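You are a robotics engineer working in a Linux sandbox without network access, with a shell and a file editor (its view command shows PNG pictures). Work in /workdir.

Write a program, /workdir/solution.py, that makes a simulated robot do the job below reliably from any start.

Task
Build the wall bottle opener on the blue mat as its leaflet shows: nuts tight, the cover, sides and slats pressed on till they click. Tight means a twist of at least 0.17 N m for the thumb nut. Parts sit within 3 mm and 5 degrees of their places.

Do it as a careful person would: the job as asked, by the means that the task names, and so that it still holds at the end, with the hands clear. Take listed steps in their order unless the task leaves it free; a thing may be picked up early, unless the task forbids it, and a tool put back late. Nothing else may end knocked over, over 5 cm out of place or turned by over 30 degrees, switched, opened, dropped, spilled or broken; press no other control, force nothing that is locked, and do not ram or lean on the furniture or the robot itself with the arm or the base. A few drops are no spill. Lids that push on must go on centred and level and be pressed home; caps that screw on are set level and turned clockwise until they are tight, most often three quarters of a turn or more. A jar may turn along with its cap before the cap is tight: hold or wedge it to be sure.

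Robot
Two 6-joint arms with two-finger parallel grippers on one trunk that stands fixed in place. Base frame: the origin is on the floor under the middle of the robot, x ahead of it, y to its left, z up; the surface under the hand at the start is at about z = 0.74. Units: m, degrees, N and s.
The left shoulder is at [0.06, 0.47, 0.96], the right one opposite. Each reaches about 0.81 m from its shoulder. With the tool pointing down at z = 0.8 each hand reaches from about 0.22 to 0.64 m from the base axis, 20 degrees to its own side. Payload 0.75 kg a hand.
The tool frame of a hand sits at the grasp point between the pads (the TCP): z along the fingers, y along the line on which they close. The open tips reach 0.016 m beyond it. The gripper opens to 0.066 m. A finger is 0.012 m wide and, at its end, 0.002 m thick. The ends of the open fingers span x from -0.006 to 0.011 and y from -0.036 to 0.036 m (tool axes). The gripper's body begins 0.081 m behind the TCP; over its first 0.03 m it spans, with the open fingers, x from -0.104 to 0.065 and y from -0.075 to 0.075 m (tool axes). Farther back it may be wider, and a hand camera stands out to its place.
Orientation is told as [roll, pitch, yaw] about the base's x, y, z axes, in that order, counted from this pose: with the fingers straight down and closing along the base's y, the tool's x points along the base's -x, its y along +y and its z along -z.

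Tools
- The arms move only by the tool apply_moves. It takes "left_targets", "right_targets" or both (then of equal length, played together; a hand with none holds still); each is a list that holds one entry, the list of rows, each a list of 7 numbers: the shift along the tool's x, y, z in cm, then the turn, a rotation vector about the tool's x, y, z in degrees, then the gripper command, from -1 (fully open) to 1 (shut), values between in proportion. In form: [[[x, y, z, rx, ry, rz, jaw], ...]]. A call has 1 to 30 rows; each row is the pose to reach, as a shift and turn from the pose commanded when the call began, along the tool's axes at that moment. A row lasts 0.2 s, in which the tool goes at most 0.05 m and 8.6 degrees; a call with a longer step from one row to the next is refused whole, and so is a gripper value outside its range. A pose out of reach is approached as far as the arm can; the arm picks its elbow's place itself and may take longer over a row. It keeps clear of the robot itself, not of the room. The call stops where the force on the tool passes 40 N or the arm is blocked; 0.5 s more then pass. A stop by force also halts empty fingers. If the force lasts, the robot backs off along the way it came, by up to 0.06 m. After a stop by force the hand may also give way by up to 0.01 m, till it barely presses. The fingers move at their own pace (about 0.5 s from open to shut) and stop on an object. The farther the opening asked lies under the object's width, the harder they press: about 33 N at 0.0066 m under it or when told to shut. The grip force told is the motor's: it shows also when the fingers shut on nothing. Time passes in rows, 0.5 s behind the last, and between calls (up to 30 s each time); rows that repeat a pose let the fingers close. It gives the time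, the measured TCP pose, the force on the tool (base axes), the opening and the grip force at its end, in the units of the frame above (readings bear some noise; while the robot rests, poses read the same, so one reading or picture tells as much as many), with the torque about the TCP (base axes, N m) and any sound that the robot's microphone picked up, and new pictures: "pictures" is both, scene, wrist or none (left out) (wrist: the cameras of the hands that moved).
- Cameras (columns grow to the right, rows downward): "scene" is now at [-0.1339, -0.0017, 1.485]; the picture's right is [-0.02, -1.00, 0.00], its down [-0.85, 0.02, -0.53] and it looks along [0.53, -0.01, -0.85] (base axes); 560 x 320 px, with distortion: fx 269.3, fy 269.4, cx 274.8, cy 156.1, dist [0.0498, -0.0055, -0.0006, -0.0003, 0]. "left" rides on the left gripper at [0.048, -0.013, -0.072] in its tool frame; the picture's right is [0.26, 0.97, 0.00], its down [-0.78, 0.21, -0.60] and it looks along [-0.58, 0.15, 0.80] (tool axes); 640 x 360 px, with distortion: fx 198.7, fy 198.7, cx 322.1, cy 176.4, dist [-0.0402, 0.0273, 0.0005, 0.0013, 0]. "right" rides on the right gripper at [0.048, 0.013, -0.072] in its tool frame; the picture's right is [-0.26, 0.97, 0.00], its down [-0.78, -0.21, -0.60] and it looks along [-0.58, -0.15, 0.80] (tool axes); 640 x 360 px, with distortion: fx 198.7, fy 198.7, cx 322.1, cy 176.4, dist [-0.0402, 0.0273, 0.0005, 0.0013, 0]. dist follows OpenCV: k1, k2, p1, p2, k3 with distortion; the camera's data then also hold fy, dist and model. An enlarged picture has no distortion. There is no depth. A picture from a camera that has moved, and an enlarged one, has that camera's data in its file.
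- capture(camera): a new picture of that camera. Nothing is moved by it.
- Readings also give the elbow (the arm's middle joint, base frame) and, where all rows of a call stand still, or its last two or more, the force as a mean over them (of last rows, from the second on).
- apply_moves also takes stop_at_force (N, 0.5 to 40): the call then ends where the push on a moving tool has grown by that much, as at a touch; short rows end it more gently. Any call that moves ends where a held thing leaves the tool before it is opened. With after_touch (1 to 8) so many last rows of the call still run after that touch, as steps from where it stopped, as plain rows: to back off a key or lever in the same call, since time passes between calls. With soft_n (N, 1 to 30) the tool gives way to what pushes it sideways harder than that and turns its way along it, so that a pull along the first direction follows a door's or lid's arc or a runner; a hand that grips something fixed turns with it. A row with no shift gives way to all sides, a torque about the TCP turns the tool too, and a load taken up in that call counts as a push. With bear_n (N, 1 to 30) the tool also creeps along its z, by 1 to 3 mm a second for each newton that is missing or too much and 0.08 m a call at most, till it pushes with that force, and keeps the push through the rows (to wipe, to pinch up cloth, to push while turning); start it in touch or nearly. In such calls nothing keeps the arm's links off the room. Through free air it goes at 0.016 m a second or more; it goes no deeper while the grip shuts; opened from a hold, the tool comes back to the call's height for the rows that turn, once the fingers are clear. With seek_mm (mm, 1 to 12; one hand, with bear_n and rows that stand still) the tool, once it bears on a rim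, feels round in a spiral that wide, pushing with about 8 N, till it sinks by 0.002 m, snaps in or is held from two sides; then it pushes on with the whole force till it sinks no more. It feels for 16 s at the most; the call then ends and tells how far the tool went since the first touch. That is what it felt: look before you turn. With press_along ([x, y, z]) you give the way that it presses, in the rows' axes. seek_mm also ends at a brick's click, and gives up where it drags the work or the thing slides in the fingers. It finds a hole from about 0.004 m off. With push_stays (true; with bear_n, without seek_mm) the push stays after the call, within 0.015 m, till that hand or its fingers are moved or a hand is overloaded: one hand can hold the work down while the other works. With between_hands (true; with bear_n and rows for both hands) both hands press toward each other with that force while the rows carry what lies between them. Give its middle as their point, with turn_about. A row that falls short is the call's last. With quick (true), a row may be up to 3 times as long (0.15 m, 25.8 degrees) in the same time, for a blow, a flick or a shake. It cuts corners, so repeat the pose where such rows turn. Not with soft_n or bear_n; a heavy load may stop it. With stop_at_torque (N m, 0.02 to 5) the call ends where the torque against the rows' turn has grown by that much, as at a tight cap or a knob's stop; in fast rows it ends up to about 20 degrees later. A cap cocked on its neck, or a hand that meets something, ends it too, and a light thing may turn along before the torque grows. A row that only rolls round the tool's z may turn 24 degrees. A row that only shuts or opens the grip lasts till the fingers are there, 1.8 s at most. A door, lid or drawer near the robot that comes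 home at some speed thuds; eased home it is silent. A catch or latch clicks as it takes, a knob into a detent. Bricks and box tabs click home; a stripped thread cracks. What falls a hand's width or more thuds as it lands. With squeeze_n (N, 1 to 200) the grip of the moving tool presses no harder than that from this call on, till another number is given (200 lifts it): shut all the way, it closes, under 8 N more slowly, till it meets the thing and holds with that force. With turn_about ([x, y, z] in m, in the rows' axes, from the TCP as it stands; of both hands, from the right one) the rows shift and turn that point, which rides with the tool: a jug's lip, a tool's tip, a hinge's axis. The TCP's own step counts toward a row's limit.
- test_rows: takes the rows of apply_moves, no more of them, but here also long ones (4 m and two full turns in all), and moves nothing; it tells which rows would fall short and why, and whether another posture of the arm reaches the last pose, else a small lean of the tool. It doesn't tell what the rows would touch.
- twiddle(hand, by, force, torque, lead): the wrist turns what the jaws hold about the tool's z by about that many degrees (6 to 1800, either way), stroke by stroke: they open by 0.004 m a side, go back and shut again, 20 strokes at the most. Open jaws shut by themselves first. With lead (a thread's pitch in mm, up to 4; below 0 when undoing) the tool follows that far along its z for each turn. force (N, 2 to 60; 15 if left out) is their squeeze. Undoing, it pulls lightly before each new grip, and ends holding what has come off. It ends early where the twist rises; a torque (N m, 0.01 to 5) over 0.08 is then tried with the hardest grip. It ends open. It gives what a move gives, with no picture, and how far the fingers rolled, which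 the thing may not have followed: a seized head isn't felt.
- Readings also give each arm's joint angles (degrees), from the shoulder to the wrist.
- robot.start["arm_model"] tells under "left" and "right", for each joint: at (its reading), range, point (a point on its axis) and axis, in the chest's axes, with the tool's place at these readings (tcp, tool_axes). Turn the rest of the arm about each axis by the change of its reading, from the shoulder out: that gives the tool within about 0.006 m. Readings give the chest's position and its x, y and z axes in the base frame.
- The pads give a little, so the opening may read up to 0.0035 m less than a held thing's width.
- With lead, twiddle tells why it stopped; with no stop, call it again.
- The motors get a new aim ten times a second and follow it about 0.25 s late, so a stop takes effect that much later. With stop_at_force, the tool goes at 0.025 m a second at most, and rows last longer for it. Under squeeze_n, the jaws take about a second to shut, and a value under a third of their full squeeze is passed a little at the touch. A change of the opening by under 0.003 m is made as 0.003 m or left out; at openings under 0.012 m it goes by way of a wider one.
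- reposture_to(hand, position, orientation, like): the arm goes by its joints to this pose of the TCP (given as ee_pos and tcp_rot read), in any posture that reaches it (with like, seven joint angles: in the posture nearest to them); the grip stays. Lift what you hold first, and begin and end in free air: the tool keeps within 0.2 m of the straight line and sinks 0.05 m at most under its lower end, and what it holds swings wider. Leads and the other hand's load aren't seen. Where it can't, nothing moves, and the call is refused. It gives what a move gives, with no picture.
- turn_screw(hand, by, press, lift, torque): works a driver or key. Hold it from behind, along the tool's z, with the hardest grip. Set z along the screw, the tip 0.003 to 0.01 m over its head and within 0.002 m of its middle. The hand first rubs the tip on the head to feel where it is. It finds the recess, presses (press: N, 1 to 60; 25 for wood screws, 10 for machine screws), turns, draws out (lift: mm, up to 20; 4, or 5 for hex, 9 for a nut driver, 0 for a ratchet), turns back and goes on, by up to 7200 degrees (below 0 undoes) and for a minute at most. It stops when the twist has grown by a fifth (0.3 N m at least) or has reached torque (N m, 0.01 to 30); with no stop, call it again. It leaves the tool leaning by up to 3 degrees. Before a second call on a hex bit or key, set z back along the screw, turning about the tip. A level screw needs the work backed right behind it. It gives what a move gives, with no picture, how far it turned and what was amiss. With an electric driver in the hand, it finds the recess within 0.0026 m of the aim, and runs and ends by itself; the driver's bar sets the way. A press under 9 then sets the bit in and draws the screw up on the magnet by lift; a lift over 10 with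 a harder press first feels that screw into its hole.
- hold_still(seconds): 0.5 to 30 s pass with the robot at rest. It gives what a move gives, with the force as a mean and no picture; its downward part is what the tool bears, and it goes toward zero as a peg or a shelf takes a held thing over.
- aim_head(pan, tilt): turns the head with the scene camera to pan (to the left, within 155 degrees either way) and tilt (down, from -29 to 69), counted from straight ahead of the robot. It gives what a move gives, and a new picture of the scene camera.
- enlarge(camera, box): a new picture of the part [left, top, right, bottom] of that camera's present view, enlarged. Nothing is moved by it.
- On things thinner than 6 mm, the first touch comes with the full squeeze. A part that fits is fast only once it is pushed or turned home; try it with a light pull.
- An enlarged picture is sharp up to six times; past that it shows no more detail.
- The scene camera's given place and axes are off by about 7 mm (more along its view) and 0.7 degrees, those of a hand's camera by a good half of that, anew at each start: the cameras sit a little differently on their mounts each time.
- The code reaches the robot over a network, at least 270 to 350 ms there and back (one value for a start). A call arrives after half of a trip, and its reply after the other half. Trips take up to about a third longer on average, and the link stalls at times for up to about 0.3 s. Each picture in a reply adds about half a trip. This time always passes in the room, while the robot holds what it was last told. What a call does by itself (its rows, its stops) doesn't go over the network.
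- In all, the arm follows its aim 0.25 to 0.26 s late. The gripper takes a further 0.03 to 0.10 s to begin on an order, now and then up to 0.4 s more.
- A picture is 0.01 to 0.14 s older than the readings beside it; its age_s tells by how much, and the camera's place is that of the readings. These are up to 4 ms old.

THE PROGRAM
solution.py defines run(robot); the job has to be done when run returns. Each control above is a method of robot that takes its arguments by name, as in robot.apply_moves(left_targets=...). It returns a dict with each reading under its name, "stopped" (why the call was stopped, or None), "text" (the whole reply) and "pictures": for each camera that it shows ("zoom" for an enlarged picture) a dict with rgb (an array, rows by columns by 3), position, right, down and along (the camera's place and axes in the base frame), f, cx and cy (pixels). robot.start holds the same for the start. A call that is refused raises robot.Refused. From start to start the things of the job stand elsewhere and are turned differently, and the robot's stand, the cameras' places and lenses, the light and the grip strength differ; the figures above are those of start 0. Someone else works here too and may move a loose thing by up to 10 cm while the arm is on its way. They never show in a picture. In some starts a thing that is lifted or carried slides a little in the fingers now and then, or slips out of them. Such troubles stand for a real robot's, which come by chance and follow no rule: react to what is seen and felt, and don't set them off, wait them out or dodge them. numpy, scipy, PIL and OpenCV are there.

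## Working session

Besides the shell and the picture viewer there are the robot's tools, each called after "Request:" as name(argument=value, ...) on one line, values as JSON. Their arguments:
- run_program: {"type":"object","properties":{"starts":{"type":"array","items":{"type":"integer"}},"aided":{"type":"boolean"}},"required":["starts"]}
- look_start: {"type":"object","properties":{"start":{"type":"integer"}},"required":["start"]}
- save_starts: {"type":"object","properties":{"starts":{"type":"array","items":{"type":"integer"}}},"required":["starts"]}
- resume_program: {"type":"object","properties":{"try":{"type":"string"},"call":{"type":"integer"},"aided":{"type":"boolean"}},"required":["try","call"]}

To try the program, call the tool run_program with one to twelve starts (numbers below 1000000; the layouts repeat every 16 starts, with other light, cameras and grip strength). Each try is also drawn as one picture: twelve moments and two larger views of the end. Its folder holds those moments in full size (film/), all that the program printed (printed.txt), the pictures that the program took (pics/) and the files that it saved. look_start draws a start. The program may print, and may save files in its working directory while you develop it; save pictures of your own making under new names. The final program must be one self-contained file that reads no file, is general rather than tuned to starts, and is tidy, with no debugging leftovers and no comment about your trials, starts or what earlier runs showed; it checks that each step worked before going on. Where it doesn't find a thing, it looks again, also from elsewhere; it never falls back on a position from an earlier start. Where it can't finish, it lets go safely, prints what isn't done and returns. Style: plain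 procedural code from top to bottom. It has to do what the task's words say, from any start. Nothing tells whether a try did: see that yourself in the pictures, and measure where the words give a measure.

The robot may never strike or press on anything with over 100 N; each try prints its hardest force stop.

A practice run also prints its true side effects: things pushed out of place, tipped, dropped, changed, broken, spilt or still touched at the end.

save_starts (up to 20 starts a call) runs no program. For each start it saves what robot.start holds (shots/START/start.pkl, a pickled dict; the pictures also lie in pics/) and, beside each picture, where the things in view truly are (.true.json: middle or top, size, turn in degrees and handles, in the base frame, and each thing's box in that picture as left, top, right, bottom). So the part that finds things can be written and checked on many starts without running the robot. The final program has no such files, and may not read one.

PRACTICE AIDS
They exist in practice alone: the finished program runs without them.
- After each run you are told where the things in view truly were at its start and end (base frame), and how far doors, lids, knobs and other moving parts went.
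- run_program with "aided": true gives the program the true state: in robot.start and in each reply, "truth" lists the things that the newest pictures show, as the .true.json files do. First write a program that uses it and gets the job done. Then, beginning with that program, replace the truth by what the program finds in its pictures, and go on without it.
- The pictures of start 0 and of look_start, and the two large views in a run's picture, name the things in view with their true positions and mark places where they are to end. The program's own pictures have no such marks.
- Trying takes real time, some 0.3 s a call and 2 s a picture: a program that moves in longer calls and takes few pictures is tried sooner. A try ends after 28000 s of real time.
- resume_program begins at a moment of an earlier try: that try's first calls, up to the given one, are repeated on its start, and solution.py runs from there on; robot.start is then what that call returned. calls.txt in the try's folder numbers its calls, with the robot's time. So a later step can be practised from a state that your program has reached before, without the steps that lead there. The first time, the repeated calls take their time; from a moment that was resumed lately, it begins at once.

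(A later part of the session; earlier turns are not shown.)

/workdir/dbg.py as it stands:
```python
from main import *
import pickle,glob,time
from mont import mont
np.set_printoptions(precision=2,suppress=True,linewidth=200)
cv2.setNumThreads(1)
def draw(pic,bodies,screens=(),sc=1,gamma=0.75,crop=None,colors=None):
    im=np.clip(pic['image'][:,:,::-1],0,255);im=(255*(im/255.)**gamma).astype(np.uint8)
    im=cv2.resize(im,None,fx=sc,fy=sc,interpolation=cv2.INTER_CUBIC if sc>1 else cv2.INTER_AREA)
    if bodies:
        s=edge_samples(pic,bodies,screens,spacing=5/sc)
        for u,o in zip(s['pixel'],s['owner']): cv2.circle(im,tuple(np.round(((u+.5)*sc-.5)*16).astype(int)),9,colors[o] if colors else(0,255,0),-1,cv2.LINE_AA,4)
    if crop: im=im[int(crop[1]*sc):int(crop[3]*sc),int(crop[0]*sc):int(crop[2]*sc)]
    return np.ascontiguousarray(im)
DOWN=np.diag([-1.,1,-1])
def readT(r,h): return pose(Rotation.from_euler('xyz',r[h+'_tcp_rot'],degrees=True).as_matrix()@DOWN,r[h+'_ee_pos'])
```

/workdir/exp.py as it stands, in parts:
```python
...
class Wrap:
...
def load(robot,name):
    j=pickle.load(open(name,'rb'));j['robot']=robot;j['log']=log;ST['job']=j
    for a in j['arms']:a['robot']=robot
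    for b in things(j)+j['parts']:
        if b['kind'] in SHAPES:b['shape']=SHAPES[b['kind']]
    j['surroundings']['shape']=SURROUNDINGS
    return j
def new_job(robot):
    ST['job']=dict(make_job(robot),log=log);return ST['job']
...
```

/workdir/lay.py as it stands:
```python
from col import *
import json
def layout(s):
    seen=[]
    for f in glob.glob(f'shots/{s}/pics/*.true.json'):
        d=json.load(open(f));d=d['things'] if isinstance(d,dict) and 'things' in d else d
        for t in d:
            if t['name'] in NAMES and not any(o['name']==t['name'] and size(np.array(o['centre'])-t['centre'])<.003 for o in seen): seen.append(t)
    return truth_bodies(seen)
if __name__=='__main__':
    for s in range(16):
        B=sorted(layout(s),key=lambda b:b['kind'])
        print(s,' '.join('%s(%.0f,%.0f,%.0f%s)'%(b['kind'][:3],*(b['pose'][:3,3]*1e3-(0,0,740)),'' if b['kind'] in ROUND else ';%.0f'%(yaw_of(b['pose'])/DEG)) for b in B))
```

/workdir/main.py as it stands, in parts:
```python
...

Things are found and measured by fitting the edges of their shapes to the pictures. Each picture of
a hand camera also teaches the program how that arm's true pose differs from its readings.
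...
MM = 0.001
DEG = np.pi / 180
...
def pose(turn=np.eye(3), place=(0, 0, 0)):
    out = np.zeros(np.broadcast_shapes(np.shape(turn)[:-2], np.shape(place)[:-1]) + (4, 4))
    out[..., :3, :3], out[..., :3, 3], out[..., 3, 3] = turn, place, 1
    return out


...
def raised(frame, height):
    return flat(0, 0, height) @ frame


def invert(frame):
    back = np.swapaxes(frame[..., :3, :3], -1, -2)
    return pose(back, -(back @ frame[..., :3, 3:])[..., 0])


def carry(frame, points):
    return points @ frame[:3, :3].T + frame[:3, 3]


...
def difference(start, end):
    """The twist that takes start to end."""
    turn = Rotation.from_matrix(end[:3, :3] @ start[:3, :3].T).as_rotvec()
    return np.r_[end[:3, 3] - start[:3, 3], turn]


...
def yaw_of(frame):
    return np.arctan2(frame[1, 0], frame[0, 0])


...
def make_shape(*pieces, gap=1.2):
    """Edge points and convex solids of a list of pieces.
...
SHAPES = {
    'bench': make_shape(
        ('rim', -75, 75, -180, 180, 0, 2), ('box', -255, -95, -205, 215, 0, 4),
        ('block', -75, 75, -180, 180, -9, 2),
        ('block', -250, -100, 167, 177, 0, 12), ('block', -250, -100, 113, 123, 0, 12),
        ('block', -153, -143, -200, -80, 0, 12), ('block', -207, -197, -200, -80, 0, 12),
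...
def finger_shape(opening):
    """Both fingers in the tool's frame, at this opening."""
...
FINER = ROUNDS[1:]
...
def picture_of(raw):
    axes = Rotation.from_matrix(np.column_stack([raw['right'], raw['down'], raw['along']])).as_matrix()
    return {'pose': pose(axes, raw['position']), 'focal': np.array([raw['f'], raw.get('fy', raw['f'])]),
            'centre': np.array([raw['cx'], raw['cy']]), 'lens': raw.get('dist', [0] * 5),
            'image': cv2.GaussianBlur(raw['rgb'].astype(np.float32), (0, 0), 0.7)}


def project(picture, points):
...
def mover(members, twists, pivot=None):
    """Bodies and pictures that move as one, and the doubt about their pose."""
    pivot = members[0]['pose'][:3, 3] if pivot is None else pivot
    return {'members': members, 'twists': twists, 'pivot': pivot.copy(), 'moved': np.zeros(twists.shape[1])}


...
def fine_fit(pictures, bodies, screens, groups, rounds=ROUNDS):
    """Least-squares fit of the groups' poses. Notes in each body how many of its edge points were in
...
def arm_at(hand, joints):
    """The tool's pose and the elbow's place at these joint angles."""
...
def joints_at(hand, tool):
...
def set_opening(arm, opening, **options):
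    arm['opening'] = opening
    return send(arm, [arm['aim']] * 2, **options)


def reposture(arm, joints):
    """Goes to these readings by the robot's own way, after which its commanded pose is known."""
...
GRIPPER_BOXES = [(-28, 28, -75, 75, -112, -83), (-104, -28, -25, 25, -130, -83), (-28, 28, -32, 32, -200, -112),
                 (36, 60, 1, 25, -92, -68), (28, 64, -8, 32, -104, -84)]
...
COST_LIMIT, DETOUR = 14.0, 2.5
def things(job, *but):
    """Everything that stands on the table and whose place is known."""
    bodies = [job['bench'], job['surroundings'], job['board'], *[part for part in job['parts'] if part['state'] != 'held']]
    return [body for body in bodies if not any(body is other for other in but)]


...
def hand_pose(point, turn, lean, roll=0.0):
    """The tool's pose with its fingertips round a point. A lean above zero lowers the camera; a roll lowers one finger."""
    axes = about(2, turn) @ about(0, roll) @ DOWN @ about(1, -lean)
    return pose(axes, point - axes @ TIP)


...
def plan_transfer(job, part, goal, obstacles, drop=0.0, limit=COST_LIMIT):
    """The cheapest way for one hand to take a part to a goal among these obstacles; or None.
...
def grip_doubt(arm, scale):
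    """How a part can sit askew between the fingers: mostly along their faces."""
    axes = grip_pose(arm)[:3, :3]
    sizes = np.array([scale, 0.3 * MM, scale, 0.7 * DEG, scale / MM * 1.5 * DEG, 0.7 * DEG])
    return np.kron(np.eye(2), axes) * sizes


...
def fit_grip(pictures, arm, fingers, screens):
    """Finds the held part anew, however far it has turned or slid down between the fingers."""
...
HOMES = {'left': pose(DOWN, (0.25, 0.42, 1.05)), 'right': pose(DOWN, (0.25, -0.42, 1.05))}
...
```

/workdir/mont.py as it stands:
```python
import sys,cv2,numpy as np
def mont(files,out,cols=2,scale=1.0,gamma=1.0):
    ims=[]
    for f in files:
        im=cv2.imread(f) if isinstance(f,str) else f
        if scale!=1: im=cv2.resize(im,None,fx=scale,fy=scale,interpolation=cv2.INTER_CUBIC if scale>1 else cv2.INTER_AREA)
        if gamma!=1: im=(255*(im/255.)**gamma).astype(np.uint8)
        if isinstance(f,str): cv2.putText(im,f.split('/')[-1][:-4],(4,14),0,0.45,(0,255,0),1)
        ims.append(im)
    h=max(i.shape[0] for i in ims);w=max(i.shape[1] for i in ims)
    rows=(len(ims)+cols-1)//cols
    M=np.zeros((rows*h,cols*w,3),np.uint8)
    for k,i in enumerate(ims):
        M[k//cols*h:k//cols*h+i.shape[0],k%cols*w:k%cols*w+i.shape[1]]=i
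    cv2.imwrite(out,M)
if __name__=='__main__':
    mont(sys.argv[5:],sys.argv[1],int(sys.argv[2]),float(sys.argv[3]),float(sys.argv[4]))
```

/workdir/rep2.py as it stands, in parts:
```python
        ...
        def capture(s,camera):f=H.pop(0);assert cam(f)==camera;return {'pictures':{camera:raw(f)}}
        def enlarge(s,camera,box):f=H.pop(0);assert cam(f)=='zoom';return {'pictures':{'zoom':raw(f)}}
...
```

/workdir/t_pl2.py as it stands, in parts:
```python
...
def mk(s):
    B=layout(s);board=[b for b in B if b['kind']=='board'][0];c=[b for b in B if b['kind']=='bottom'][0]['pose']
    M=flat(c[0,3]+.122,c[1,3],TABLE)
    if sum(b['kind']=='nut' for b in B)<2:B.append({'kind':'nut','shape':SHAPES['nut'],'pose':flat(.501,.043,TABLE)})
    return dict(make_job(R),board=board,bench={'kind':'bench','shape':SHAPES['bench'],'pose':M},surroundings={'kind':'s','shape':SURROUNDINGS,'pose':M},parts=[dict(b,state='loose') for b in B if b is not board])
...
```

```bash
cd /workdir; export PYTHONPATH=.:$PYTHONPATH OMP_NUM_THREADS=1; cat > t_grip.py <<'EOF'
from exp import *
def loadL(f):
    d=pickle.load(open(f,'rb'))
    pics=[dict(p,image=cv2.imdecode(p['image'],1).astype(np.float32)) for p in d['pics']]
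    bodies=[dict(b,shape=SHAPES[b['kind']]) for b in d['bodies']]
    fing={'kind':'fingers','shape':finger_shape(d['fingers'][1]),'pose':d['fingers'][0]}
    return d,pics,bodies,fing
if __name__=='__main__':
  out=[]
  for n in (21,22,23,24):
    d,pics,bodies,fing=loadL('runs/032_start42/L%03d.pkl'%n)
    held=[b for b in bodies if b['state']=='held'][0]
    main.grip_pose=lambda a:fing['pose']
    arm={'held':held};p0=held['pose']
    t=time.time();fit_grip(pics,arm,fing,[fing]);fine_fit(pics,[held],[fing],[mover([held],grip_doubt(arm,.002))],FINER)
    print(n,difference(p0,held['pose'])*U,held['match'],time.time()-t)
    out.append(cv2.resize(draw(pics[1],[held],[fing]),(640,360)))
  cv2.imwrite('v/x.png',np.vstack([np.hstack(out[:2]),np.hstack(out[2:])]))
EOF
python3 t_grip.py
```

```text
21 [-0.2 -0.1  0.  -0.4  0.8  0.1] 0.4013197219566657 0.23703670501708984
22 [-0.2  0.1  0.7  5.3 -2.4  0.1] 0.39770094719361326 0.2280890941619873
23 [  0.9   0.3 -21.   -3.7   1.2   0. ] 0.6805038322909577 0.2558884620666504
24 [  1.8   2.6 -21.6  -9.7   4.1  -0. ] 0.6915555948789135 0.2528419494628906
```

View /workdir/v/x.png

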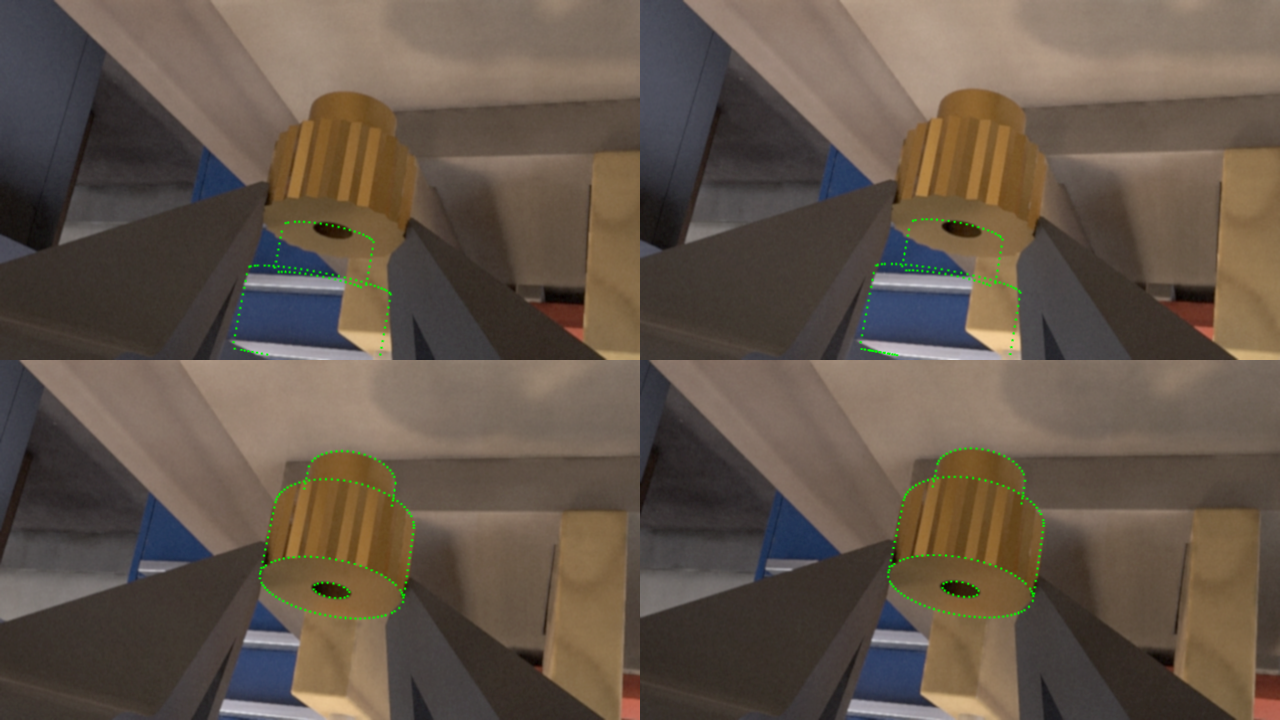

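```bash
cd /workdir; export PYTHONPATH=.:$PYTHONPATH OMP_NUM_THREADS=1; cat > t_grip2.py <<'EOF'
from t_grip import *
d,pics,bodies,fing=loadL('runs/032_start42/L023.pkl')
held=[b for b in bodies if b['state']=='held'][0];main.grip_pose=lambda a:fing['pose'];arm={'held':held}
fit_grip(pics,arm,fing,[fing]);G=invert(fing['pose'])@held['pose']
for n in (21,22,23,24):
    d,pics,bodies,fing=loadL('runs/032_start42/L%03d.pkl'%n);main.grip_pose=lambda a:fing['pose']
    T=fing['pose']@G
    for up in (4,7,10,13,16):
        held=dict(held,pose=raised(T,up*MM));arm={'held':held}
        fit_grip(pics,arm,fing,[fing]);fine_fit(pics,[held],[fing],[mover([held],grip_doubt(arm,.002))],FINER)
        print(n,up,difference(T,held['pose'])*U,round(held['match'],2))
EOF
python3 t_grip2.py
```

```text
21 4 [-0.1 -0.2 -0.  -0.2  0.1  0. ] 0.71
21 7 [-0.1 -0.2 -0.  -0.2  0.1  0. ] 0.71
21 10 [-0.1 -0.2 -0.  -0.2  0.   0. ] 0.71
21 13 [-0.1 -0.2 -0.  -0.2  0.1  0. ] 0.71
21 16 [-0.1 -0.2 -0.  -0.2  0.1  0. ] 0.71
22 4 [-0.  -0.2 -0.1 -0.2  0.   0. ] 0.72
22 7 [-0.  -0.2 -0.1 -0.2  0.   0. ] 0.72
22 10 [-0.  -0.2 -0.1 -0.2  0.   0. ] 0.72
22 13 [-0.  -0.2 -0.1 -0.2  0.   0. ] 0.72
22 16 [-0.  -0.3 -0.1 -0.2 -0.   0. ] 0.72
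23 4 [ 0.  -0.2 -0.1 -0.1 -0.1  0. ] 0.68
23 7 [ 0.  -0.2 -0.1 -0.1 -0.1  0. ] 0.68
23 10 [ 0.  -0.2 -0.1 -0.1 -0.1  0. ] 0.68
23 13 [ 0.  -0.2 -0.1 -0.1 -0.1  0. ] 0.68
23 16 [ 0.  -0.2 -0.1 -0.1 -0.1  0. ] 0.68
24 4 [ 0.1 -0.2 -0.1 -0.1 -0.   0. ] 0.69
24 7 [ 0.  -0.2 -0.1 -0.1 -0.   0. ] 0.69
24 10 [ 0.1 -0.2 -0.1 -0.1 -0.   0. ] 0.69
24 13 [ 0.1 -0.1 -0.1 -0.1 -0.   0. ] 0.69
24 16 [ 0.1 -0.2 -0.1 -0.1 -0.   0. ] 0.69
```

```bash
cd /workdir; cat t_map.py t_pl2.py; grep -v '  bear\|stroke\|pull' runs/032_start28/log.txt | sed -n '/PLAN nut/,$p' | cut -c1-170 | head -50; ls runs/032_start28/L0{2,3}*.jpg
```

```text
from t_pl2 import *
def pmap(s,n,poses):
    job=mk(s);S=list(STEPS)
    for k,place in S[:n]:
        p=[p for p in job['parts'] if p['kind']==k and p['state']=='loose'][0];p.update(pose=job['board']['pose']@place,state='set',place=place)
    k,place=S[n]
    for x,yaw in poses:
        row=[]
        for y in range(-60,61,20):
            g=job['bench']['pose']@flat(x*MM,y*MM,.002,(yaw-90)*DEG);pl=plan_fit(with_board_at(job,g),k,place,14)
            row.append(('%s%s%-2.0f'%('R'*(pl['move']=='rest'),pl['arm']['hand'][0],pl['cost']) if pl else '-').ljust(5)+('' if has_room(job,g) else 'x').ljust(2))
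        print(x,yaw,'\t',' '.join(row),flush=True)
if __name__=='__main__':pmap(int(sys.argv[1]),int(sys.argv[2]),eval(sys.argv[3]))
from lay import *
import main,sys,time
class R: start=pickle.load(open('shots/0/start.pkl','rb'))
def mk(s):
    B=layout(s);board=[b for b in B if b['kind']=='board'][0];c=[b for b in B if b['kind']=='bottom'][0]['pose']
    M=flat(c[0,3]+.122,c[1,3],TABLE)
    if sum(b['kind']=='nut' for b in B)<2:B.append({'kind':'nut','shape':SHAPES['nut'],'pose':flat(.501,.043,TABLE)})
    return dict(make_job(R),board=board,bench={'kind':'bench','shape':SHAPES['bench'],'pose':M},surroundings={'kind':'s','shape':SURROUNDINGS,'pose':M},parts=[dict(b,state='loose') for b in B if b is not board])
def slide(job,pl):
    job.update(with_board_at(job,pl['goal']));d=invert(job['bench']['pose'])@pl['goal']
    return '[%s%s%.0f>%.0f,%.0f,%.0f]'%(pl['arm']['hand'][0],{56:'S',80:'B',520:'P'}[round(pl['width']*1e4)],pl['cost'],*d[:2,3]*1e3,(yaw_of(d)/DEG+180)%180-90)
def centre(job):
    o=''
    for i in range(4):
        pl=plan_centring(job)
        if pl is None:break
        o+=slide(job,pl)
    return o
def through(job):
    out=[];S=list(STEPS)
    if job['board']['pose'][0,1]<0:S[7],S[8]=S[8],S[7]
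    for n,(k,place) in enumerate(S):
        o=centre(job) if n==8 else ''
        for i in range(5):
            pl=plan_step(job,k,place)
            if pl is None:o+='---';p=[p for p in job['parts'] if p['kind']==k and p['state']=='loose'][0];p.update(pose=job['board']['pose']@place,state='set',place=place);break
            if pl['move']=='slide':o+=slide(job,pl);continue
            p=pl['part'];p['pose']=pl['goal']
            if pl['move']=='rest':o+='R';continue
            p.update(state='set',place=place);o+='%s%.0f'%(pl['arm']['hand'][0],pl['cost'])
            if k=='nut':a=plan_stroke(job,p);o+='~-' if a is None else '~%d'%((len(a[1])-1)//4)
            break
        out.append(o)
    return ' '.join(out)+centre(job)
if __name__=='__main__':
  for s in map(int,sys.argv[1:]):
    t=time.time();print(s,through(mk(s)),'%.0fs'%(time.time()-t),flush=True)
#151 PLAN nut ('rest', 'left', -0.0, 22, array([ 2., -1., 15.]))
#151 take_hold
 #157 L22 ok x1 m0.82 brd 0.00/0 cam 1.3/0.1 nut 0.81/252 true [-288.  111.    8.] err [-0.2  0.8 -0.2] tilt 0/0
#166 take_hold FALSE
#166 FAILED nut
#166 survey
#173 PLAN nut ('rest', 'left', -0.0, 23, array([ 2., -2., 16.]))
#173 take_hold
 #178 L23 ok x1 m0.84 brd 0.00/0 cam 0.4/0.0 nut 0.84/249 true [-288.  113.    8.] err [-0.8  1.1 -0.4] tilt 0/0
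#185 take_hold FALSE
#185 FAILED nut
#185 survey
 #195 L24 ok x1 m0.75 brd 0.82/249 cam 0.5/0.2 
 #197 L25 ok x1 m0.75 brd 0.74/153 cam 0.3/0.2 
#197 PLAN nut ('fit', 'left', 3.0, 45, array([ 0.,  0., 12.]))
#197 take_hold
 #200 L26 ok x1 m0.80 brd 0.74/15 cam 1.0/0.2 nut 0.83/258 true [-257.   15.    8.] err [ 0.4  1.1 -0.2] tilt 0/0
#207 L27 ok x5 m0.69 brd 0.60/386 cam 0.9/0.1 nut 0.88/239 true [-135.    2.   80.] err [ 0.1 -0.   0.5] tilt 1/1 at [ 1.4  1.6 35.   0.9 -0.1 -0. ]
#208 lower_onto
 #211 L28 ok x5 m0.71 brd 0.63/366 cam 0.2/0.1 nut 0.85/240 true [-137.    0.   63.] err [0.1 0.  0.2] tilt 1/1 at [-1.5  1.2 17.7  0.2  0.4  0.2]
 #216 L29 ok x1 m0.73 brd 0.67/281 cam 0.5/0.1 nut 0.86/241 true [-135.    0.   51.] err [-0.1 -0.   0.5] tilt 0/0 at [-0.1  0.1  6.   0.2 -0.1 -0.3]
#216 catch_thread
#223 push_down
#228 L30 ok x5 m0.65 brd 0.60/329 cam 0.5/0.1 nut 0.77/263 true [-135.   -1.   51.] err [0.2 1.  0.1] tilt 0/0
#228 over place [ 0.05 -0.19  5.59] [ 0.02 -0.25  5.51]
#228 screw_tight
 #232 L31 ok x1 m0.72 brd 0.61/208 cam 1.0/0.1 nut 0.80/246 true [-135.   -1.   51.] err [-0.1  1.   0.5] tilt 0/0
 #232 over place [0.03 0.1  6.01] [-0.02  0.01  5.9 ]
 #249 L32 ok x5 m0.70 brd 0.57/227 cam 0.4/0.1 nut 0.83/258 true [-135.    1.   51.] err [-0.4 -1.2 -0.4] tilt 0/0
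 #249 over place [0.21 0.42 5.16] [0.11 0.36 5.03]
 #266 L33 ok x5 m0.69 brd 0.56/227 cam 0.5/0.1 nut 0.82/259 true [-135.    0.   50.] err [-0.6 -0.3  0. ] tilt 0/0
 #266 over place [0.07 0.59 4.61] [-0.04  0.55  4.48]
 #283 L34 ok x1 m0.72 brd 0.60/226 cam 0.1/0.0 nut 0.84/256 true [-135.    0.   50.] err [-0.4 -0.4 -0.5] tilt 0/0
 #283 over place [0.06 0.4  4.04] [-0.06  0.38  3.9 ]
 #300 L35 ok x1 m0.71 brd 0.58/222 cam 0.3/0.1 nut 0.83/262 true [-135.   -1.   49.] err [-0.6  0.6 -0.1] tilt 0/0
 #300 over place [0.04 0.61 3.5 ] [-0.09  0.55  3.35]
 #317 L36 ok x4 m0.71 brd 0.58/226 cam 0.2/0.1 nut 0.83/259 true [-135.   -1.   49.] err [-0.7  0.7 -0.7] tilt 0/0
 #317 over place [0.1  0.76 2.91] [-0.03  0.69  2.75]
 #334 L37 ok x1 m0.71 brd 0.61/221 cam 0.3/0.0 nut 0.83/262 true [-135.    1.   48.] err [-0.7 -0.7 -0.2] tilt 0/0
 #334 over place [0.07 0.79 2.36] [-0.06  0.71  2.19]
 #351 L38 ok x1 m0.72 brd 0.60/224 cam 0.2/0.0 nut 0.83/260 true [-135.   -0.   48.] err [-0.7  0.2 -0.8] tilt 0/0
 #351 over place [-0.05  0.81  1.76] [-0.2   0.73  1.58]
 #368 L39 ok x5 m0.71 brd 0.60/219 cam 0.2/0.1 nut 0.82/262 true [-135.    0.   47.] err [-0.6 -0.1 -0.3] tilt 0/0
 #368 over place [-0.01  0.85  1.26] [-0.16  0.72  1.05]
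 #385 L40 ok x2 m0.71 brd 0.62/233 cam 0.1/0.0 nut 0.82/259 true [-135.    0.   47.] err [-0.5 -0.4 -0.8] tilt 0/0
 #385 over place [0.07 0.85 0.81] [-0.1   0.74  0.6 ]
 #402 L41 ok x1 m0.71 brd 0.64/230 cam 0.1/0.1 nut 0.83/262 true [-135.   -1.   46.] err [-0.4  0.5 -0.4] tilt 0/0
 #402 over place [-0.    0.82  0.2 ] [-0.13  0.75  0.04]
 #419 L42 ok x5 m0.70 brd 0.61/252 cam 0.2/0.0 nut 0.83/260 true [-135.   -0.   46.] err [-1.2  0.1 -0.8] tilt 0/0
 #419 over place [-0.13  0.74 -0.21] [-0.27  0.66 -0.37]
runs/032_start28/L020.jpg
runs/032_start28/L021.jpg
runs/032_start28/L022.jpg
runs/032_start28/L023.jpg
runs/032_start28/L024.jpg
runs/032_start28/L025.jpg
runs/032_start28/L026.jpg
runs/032_start28/L027.jpg
runs/032_start28/L028.jpg
runs/032_start28/L029.jpg
runs/032_start28/L030.jpg
runs/032_start28/L031.jpg
runs/032_start28/L032.jpg
runs/032_start28/L033.jpg
runs/032_start28/L034.jpg
runs/032_start28/L035.jpg
runs/032_start28/L036.jpg
runs/032_start28/L037.jpg
runs/032_start28/L038.jpg
runs/032_start28/L039.jpg
```

```bash
cd /workdir; export PYTHONPATH=.:$PYTHONPATH OMP_NUM_THREADS=1; cat > t_nm.py <<'EOF'
from t_pl2 import *
s=int(sys.argv[1]);job=mk(s);M=job['bench']['pose'];print(M[:3,3])
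nuts=[p for p in job['parts'] if p['kind']=='nut'];nut=max(nuts,key=lambda p:p['pose'][0,3]);print([carry(invert(M),p['pose'][:3,3]).round(3) for p in nuts],(invert(M)@job['board']['pose'])[:3,3],yaw_of(job['board']['pose'])/DEG)
P=nut['pose']
for dy in range(8,-41,-8):
    row=[]
    for dx in range(-40,17,8):
        nut['pose']=pose(place=(dx*MM,dy*MM,0))@P
        pl=plan_transfer(job,nut,nut['pose'],things(job,nut),0,1.6*COST_LIMIT)
        row.append(('%.0f'%pl['cost'] if pl else '-').rjust(3))
    print(dy,'\t',' '.join(row),flush=True)
EOF
python3 t_nm.py 12; python3 mont.py v/x.png 2 1 1 runs/032_start28/L022.jpg runs/032_start28/L023.jpg; ls shots/12 shots/12/pics
```

```text
[ 0.53 -0.06  0.74]
[array([ 0.12,  0.23, -0.  ]), array([ 0.03,  0.2 , -0.  ])] [ 0.03 -0.01  0.  ] -91.0
8 	   -   -   -   -   -   -   -   -
0 	   -   -   -   -   -   -   -   -
-8 	   -   -   -   -   -   -   -   -
-16 	   -   -   -   -   -   -   -   -
-24 	   -   -   -   -   -   -   -   -
-32 	  14   -   -   -   -   -   -   -
-40 	   9  11  13  15   -   -   -   -
shots/12:
pics
start.pkl

shots/12/pics:
000_left.json
000_left.png
000_left.true.json
000_right.json
000_right.png
000_right.true.json
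000_scene.json
000_scene.png
000_scene.true.json
```

View /workdir/runs/032_start28/film.png

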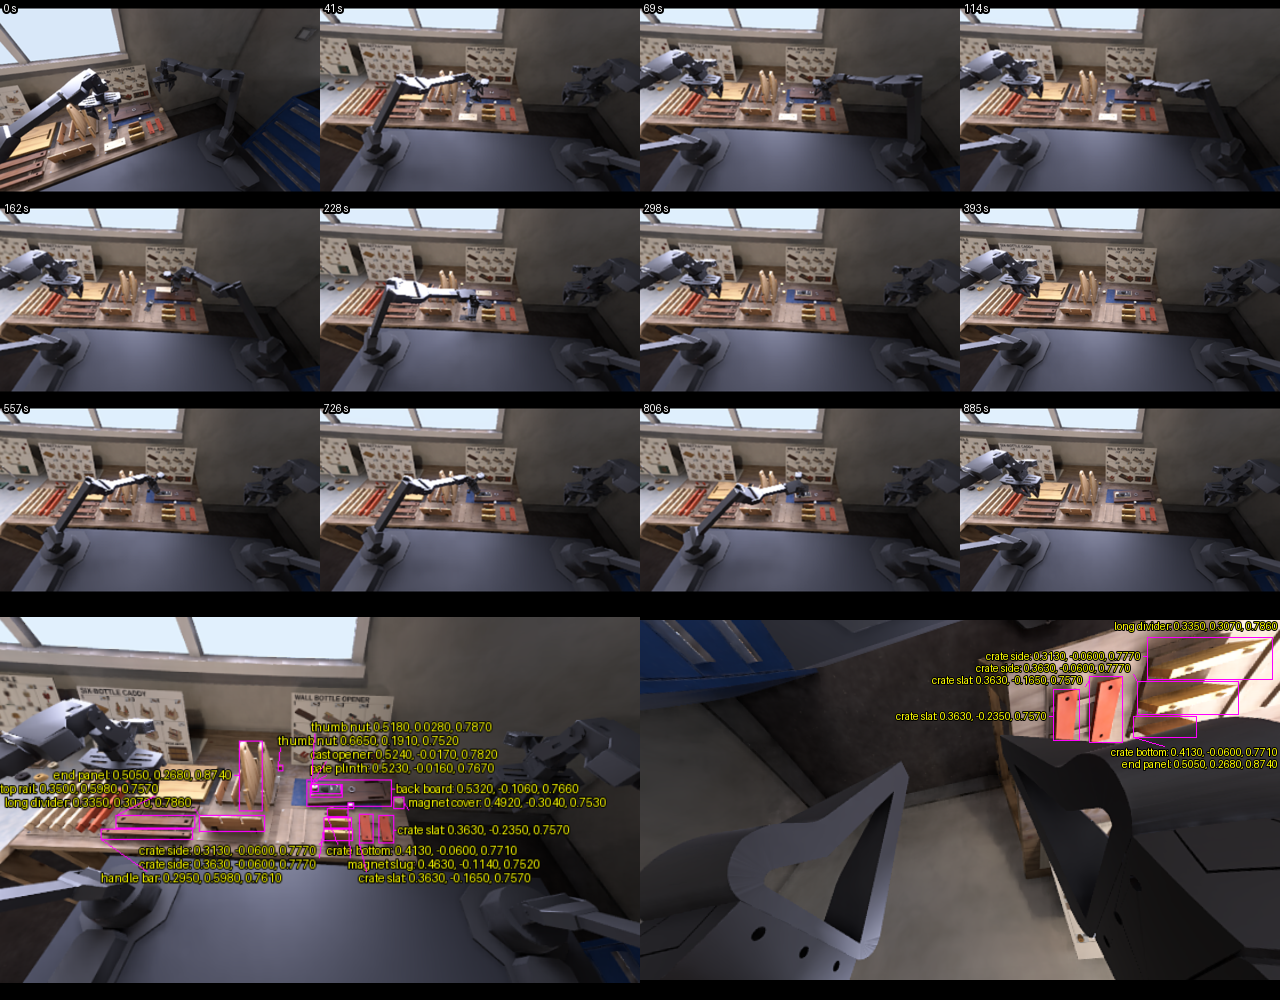

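```bash
cd /workdir; cat dbg.py; cat > solution.py <<'EOF'
import sys; sys.path.insert(0,'/workdir')
from exp import *
def run(robot):
    job=new_job(Wrap(robot));L,R=job['arms']
    for a in job['arms']:reposture(a,joints_at(a['hand'],HOMES[a['hand']]))
    job['robot'].aim_head(pan=15,tilt=35)
    L['opening']=0.033;set_opening(L,0.033)
    out=[]
    eye=np.array([-0.13,0,1.485])
    for k,(P,T) in enumerate([((.42,.25,1.2),(0,55,0)),((.42,.25,1.15),(0,0,0)),((.42,.22,1.15),(90,0,30)),((.42,.22,1.15),(-90,0,-30)),((.45,.2,1.15),(0,-20,0)),((.42,.22,1.15),(-90,10,-10)),((.42,.22,1.15),(90,-10,10))]):
        g=hand_pose(np.array(P),T[0]*DEG,T[1]*DEG,T[2]*DEG)
        try:reposture(L,joints_at('left',g))
        except robot.Refused as e:print(e);continue
        w=picture_of(job['robot'].capture(camera='scene')['pictures']['scene'])
        t=arm_at('left',L['joints'])[0];c=project(w,carry(t,np.array([0,0,-.07])))[0]
        z=job['robot'].enlarge(camera='scene',box=[int(c[0]-70),int(c[1]-55),int(c[0]+70),int(c[1]+55)])['pictures']['zoom']
        out.append((z,t))
    pickle.dump(out,open('grip.pkl','wb'))
EOF
```

```text
from main import *
import pickle,glob,time
from mont import mont
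np.set_printoptions(precision=2,suppress=True,linewidth=200)
cv2.setNumThreads(1)
def draw(pic,bodies,screens=(),sc=1,gamma=0.75,crop=None,colors=None):
    im=np.clip(pic['image'][:,:,::-1],0,255);im=(255*(im/255.)**gamma).astype(np.uint8)
    im=cv2.resize(im,None,fx=sc,fy=sc,interpolation=cv2.INTER_CUBIC if sc>1 else cv2.INTER_AREA)
    if bodies:
        s=edge_samples(pic,bodies,screens,spacing=5/sc)
        for u,o in zip(s['pixel'],s['owner']): cv2.circle(im,tuple(np.round(((u+.5)*sc-.5)*16).astype(int)),9,colors[o] if colors else(0,255,0),-1,cv2.LINE_AA,4)
    if crop: im=im[int(crop[1]*sc):int(crop[3]*sc),int(crop[0]*sc):int(crop[2]*sc)]
    return np.ascontiguousarray(im)
DOWN=np.diag([-1.,1,-1])
def readT(r,h): return pose(Rotation.from_euler('xyz',r[h+'_tcp_rot'],degrees=True).as_matrix()@DOWN,r[h+'_ee_pos'])
```

Request:
run_program(starts=[28])

```text
start 28: the program ran to its end; ended at 22 s after 19 calls; force stops 0; side effects: none; picture: runs/035_start28/film.png
truly, at the start (base frame, m): back board middle [0.561, -0.073, 0.766], turned -91.0 degrees; pale plinth middle [0.32, 0.085, 0.757], turned -90.0 degrees; cast opener middle [0.426, 0.084, 0.762], turned -20.0 degrees; crate bottom middle [0.413, -0.06, 0.771], turned -90.0 degrees; magnet slug middle [0.463, -0.114, 0.752], turned 91.0 degrees; thumb nut middle [0.656, 0.173, 0.75], turned 96.0 degrees; crate side middle [0.313, -0.06, 0.777], turned -90.0 degrees; crate slat middle [0.363, -0.165, 0.757], turned -90.0 degrees; thumb nut middle [0.56, 0.142, 0.75], turned 36.0 degrees; crate side middle [0.363, -0.06, 0.777], turned -90.0 degrees; crate slat middle [0.363, -0.235, 0.757], turned -90.0 degrees; magnet cover middle [0.492, -0.304, 0.753], turned -120.0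 degrees; end panel middle [0.505, 0.204, 0.874], turned 0.0 degrees; end panel middle [0.505, 0.268, 0.874], turned 0.0 degrees; long divider middle [0.335, 0.307, 0.786], turned -90.0 degrees; leaflet middle [0.788, -0.067, 0.873], turned -91.0 degrees
truly, at the end (base frame, m): back board middle [0.561, -0.073, 0.766], turned -91.0 degrees; pale plinth middle [0.32, 0.085, 0.757], turned -90.0 degrees; cast opener middle [0.426, 0.084, 0.762], turned -20.0 degrees; crate bottom middle [0.413, -0.06, 0.771], turned -90.0 degrees; magnet slug middle [0.463, -0.114, 0.752], turned 91.0 degrees; thumb nut middle [0.656, 0.173, 0.75], turned 96.0 degrees; crate side middle [0.313, -0.06, 0.777], turned -90.0 degrees; crate slat middle [0.363, -0.165, 0.757], turned -90.0 degrees; thumb nut middle [0.56, 0.142, 0.75], turned 36.0 degrees; crate side middle [0.363, -0.06, 0.777], turned -90.0 degrees; crate slat middle [0.363, -0.235, 0.757], turned -90.0 degrees; magnet cover middle [0.492, -0.304, 0.753], turned -120.0 degrees; end panel middle [0.505, 0.204, 0.874], turned 0.0 degrees; end panel middle [0.505, 0.268, 0.874], turned 0.0 degrees; long divider middle [0.335, 0.307, 0.786], turned -90.0 degrees; short divider middle [0.505, 0.333, 0.781], turned 0.0 degrees
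it found no way there; nothing moved
it found no way there; nothing moved
it found no way there; nothing moved
```

```bash
cd /workdir; export PYTHONPATH=.:$PYTHONPATH OMP_NUM_THREADS=1; cat > t_gb.py <<'EOF'
from exp import *
out=pickle.load(open('runs/035_start28/grip.pkl','rb'));I=[]
for z,t in out:
    p=picture_of(z);t=t@np.diag([1,1,1,1.])
    sh=make_shape(*[('box',b[0],b[1],-b[3],-b[2],b[4],b[5]) for b in GRIPPER_BOXES])
    fg={'kind':'f','shape':finger_shape(.033),'pose':t}
    im=draw(p,[{'kind':'g','shape':sh,'pose':t},fg],gamma=.55,colors=[(0,255,0),(0,0,255)]);print(im.shape);I.append(im)
while len(I)%2:I.append(I[0]*0)
cv2.imwrite('v/x.png',np.vstack([np.hstack(I[i:i+2]) for i in range(0,len(I),2)]))
EOF
python3 t_gb.py
```

```text
(318, 560, 3)
(318, 560, 3)
(318, 560, 3)
(318, 560, 3)
```

View /workdir/v/x.png

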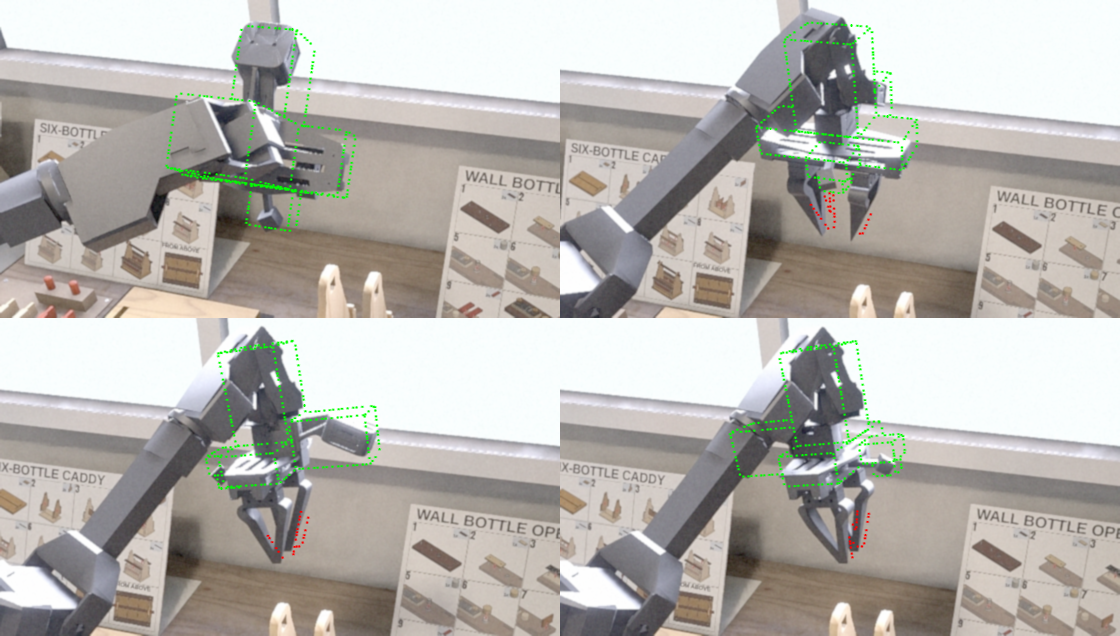

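```bash
cd /workdir; export PYTHONPATH=.:$PYTHONPATH OMP_NUM_THREADS=1; time python3 t_fetch3.py 12 2>&1 | tail -20; grep -A3 '^#16[0-6] ' runs/032_start28/replies.txt | grep -o 'left_joint angles[^]]*]\|left_finger_gap[^,]*\|left_wrist_force[^]]*]' | head -30; sed -n '/^#162 /,/^#165 /p' runs/032_start28/replies.txt | grep 'left_\|^#'
```

```text
12 [656.  173.  739.5]
[-28.  75. -83.] [  8.8 260.9  69.5] -2.0 [ 51.1  40.6 -22.9   5.1  -5.5] [-1.9 -1.2  0.1 -3.9  7.9] [ -39.2   71.2   37.5   48.9   59.9 -120.3]
[ 28.   53.6 -83. ] [ 57.5 259.1 106.4] -1.1 [338.2  28.1  35.   -2.9  -2.8] [-1.  -0.6  1.8 -2.1  0.5] [-38.   70.6  37.4  46.2  58.8 -27.4]
[ 64.   8. -84.] [ 36.9 260.2  87.7] -1.8 [297.7   2.1  44.8  -4.4  -1.1] [-1.8 -1.  -1.1 -3.2  2. ] [-38.3  71.   37.6  47.7  58.    3.4]
[ 28.   53.6 -83. ] [ 60.1 257.6 106.4] -0.6 [332.2  27.2  39.5  -4.4  -1.1] [-0.6  0.7  0.1 -0.6  0.1] [-38.4  69.3  41.7  51.   55.3 -26. ]
[ 64.   8. -84.] [ 34.1 260.5  86.9] -1.9 [300.    2.8  45.   -1.4  -1.2] [-1.9 -1.2 -1.2 -3.5  2.8] [-38.4  71.2  37.3  48.1  59.1   1.5]
[ 64.   8. -84.] [ 21.1 256.9  65.8] -1.6 [323.4  24.2  45.   -4.7  -1.2] [-1.6  2.4 -1.   0.1  4.4] [-38.8  67.6  47.2  57.3  51.6 -24.2]
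#162 apply_moves {}
left_ee_pos: [0.6456, 0.1618, 0.7675]
left_tcp_rot: [43.9, -23.0, -44.9]
left_wrist_force: [-2.4, 2.3, -5.1]
left_moment: [-0.06, -0.2, -0.06]
left_finger_gap: 0.0336
left_finger_force: 0.1
left_joint angles: [39.3, 68.8, 0.0, 43.4, -53.9, 55.2, 31.2]
left_elbow: [0.2931, 0.279, 1.0131]
#163 apply_moves {}
left_ee_pos: [0.6482, 0.1635, 0.7642]
left_tcp_rot: [44.2, -23.1, -45.5]
left_wrist_force: [-13.3, 6.7, 10.5]
left_moment: [0.06, 0.26, 0.03]
left_finger_gap: 0.0331
left_finger_force: 0.1
left_joint angles: [39.0, 69.1, 0.0, 43.6, -54.6, 54.3, 31.4]
left_elbow: [0.2938, 0.28, 1.0111]
#164 apply_moves {}
left_ee_pos: [0.6516, 0.1635, 0.767]
left_tcp_rot: [45.1, -24.0, -46.2]
left_wrist_force: [4.4, -5.5, 6.2]
left_mean force: [1.44, -3.33, 7.36]
left_moment: [0.28, 0.06, 0.09]
left_finger_gap: 0.0148
left_finger_force: 33.4
left_joint angles: [38.9, 69.0, 0.0, 43.7, -55.9, 53.5, 32.3]
left_elbow: [0.2949, 0.281, 1.012]
#165 apply_moves {}
real	0m21.153s
user	0m20.899s
sys	0m0.222s
```

```bash
cd /workdir; export PYTHONPATH=.:$PYTHONPATH OMP_NUM_THREADS=1; python3 - <<'EOF'
import json
for s in (0,4,12,14):
  for t in json.load(open('shots/%d/pics/000_scene.true.json'%s)) if 1 else []:
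    if isinstance(t,dict) and ('panel' in t['name'] or 'leaflet' in t['name'] or 'bottom' in t['name']):print(s,t)
EOF
cat > t_sur.py <<'EOF'
from t_grip import *
import glob
I=[]
j=pickle.load(open('runs/032_start28/s2_151.pkl','rb'))
S={'kind':'s','pose':j['bench']['pose'],'shape':make_shape(('box',-126,66,257,335,20,127),('box',-88,28,246,520,0,26),('wire',(42,257,125),(-3,257,262)),('wire',(-102,257,125),(-57,257,262)),('wire',(-3,257,262),(-57,257,262)),gap=2)}
for n in (1,2,3,4,5,6,22,24,25,26):
    d,pics,bodies,fing=loadL('runs/032_start28/L%03d.pkl'%n)
    I.append(draw(pics[0],[S],gamma=.6))
cv2.imwrite('v/x.png',np.vstack([np.hstack(I[i:i+2]) for i in range(0,len(I),2)]))
EOF
python3 t_sur.py
```

```text
(no output)
```

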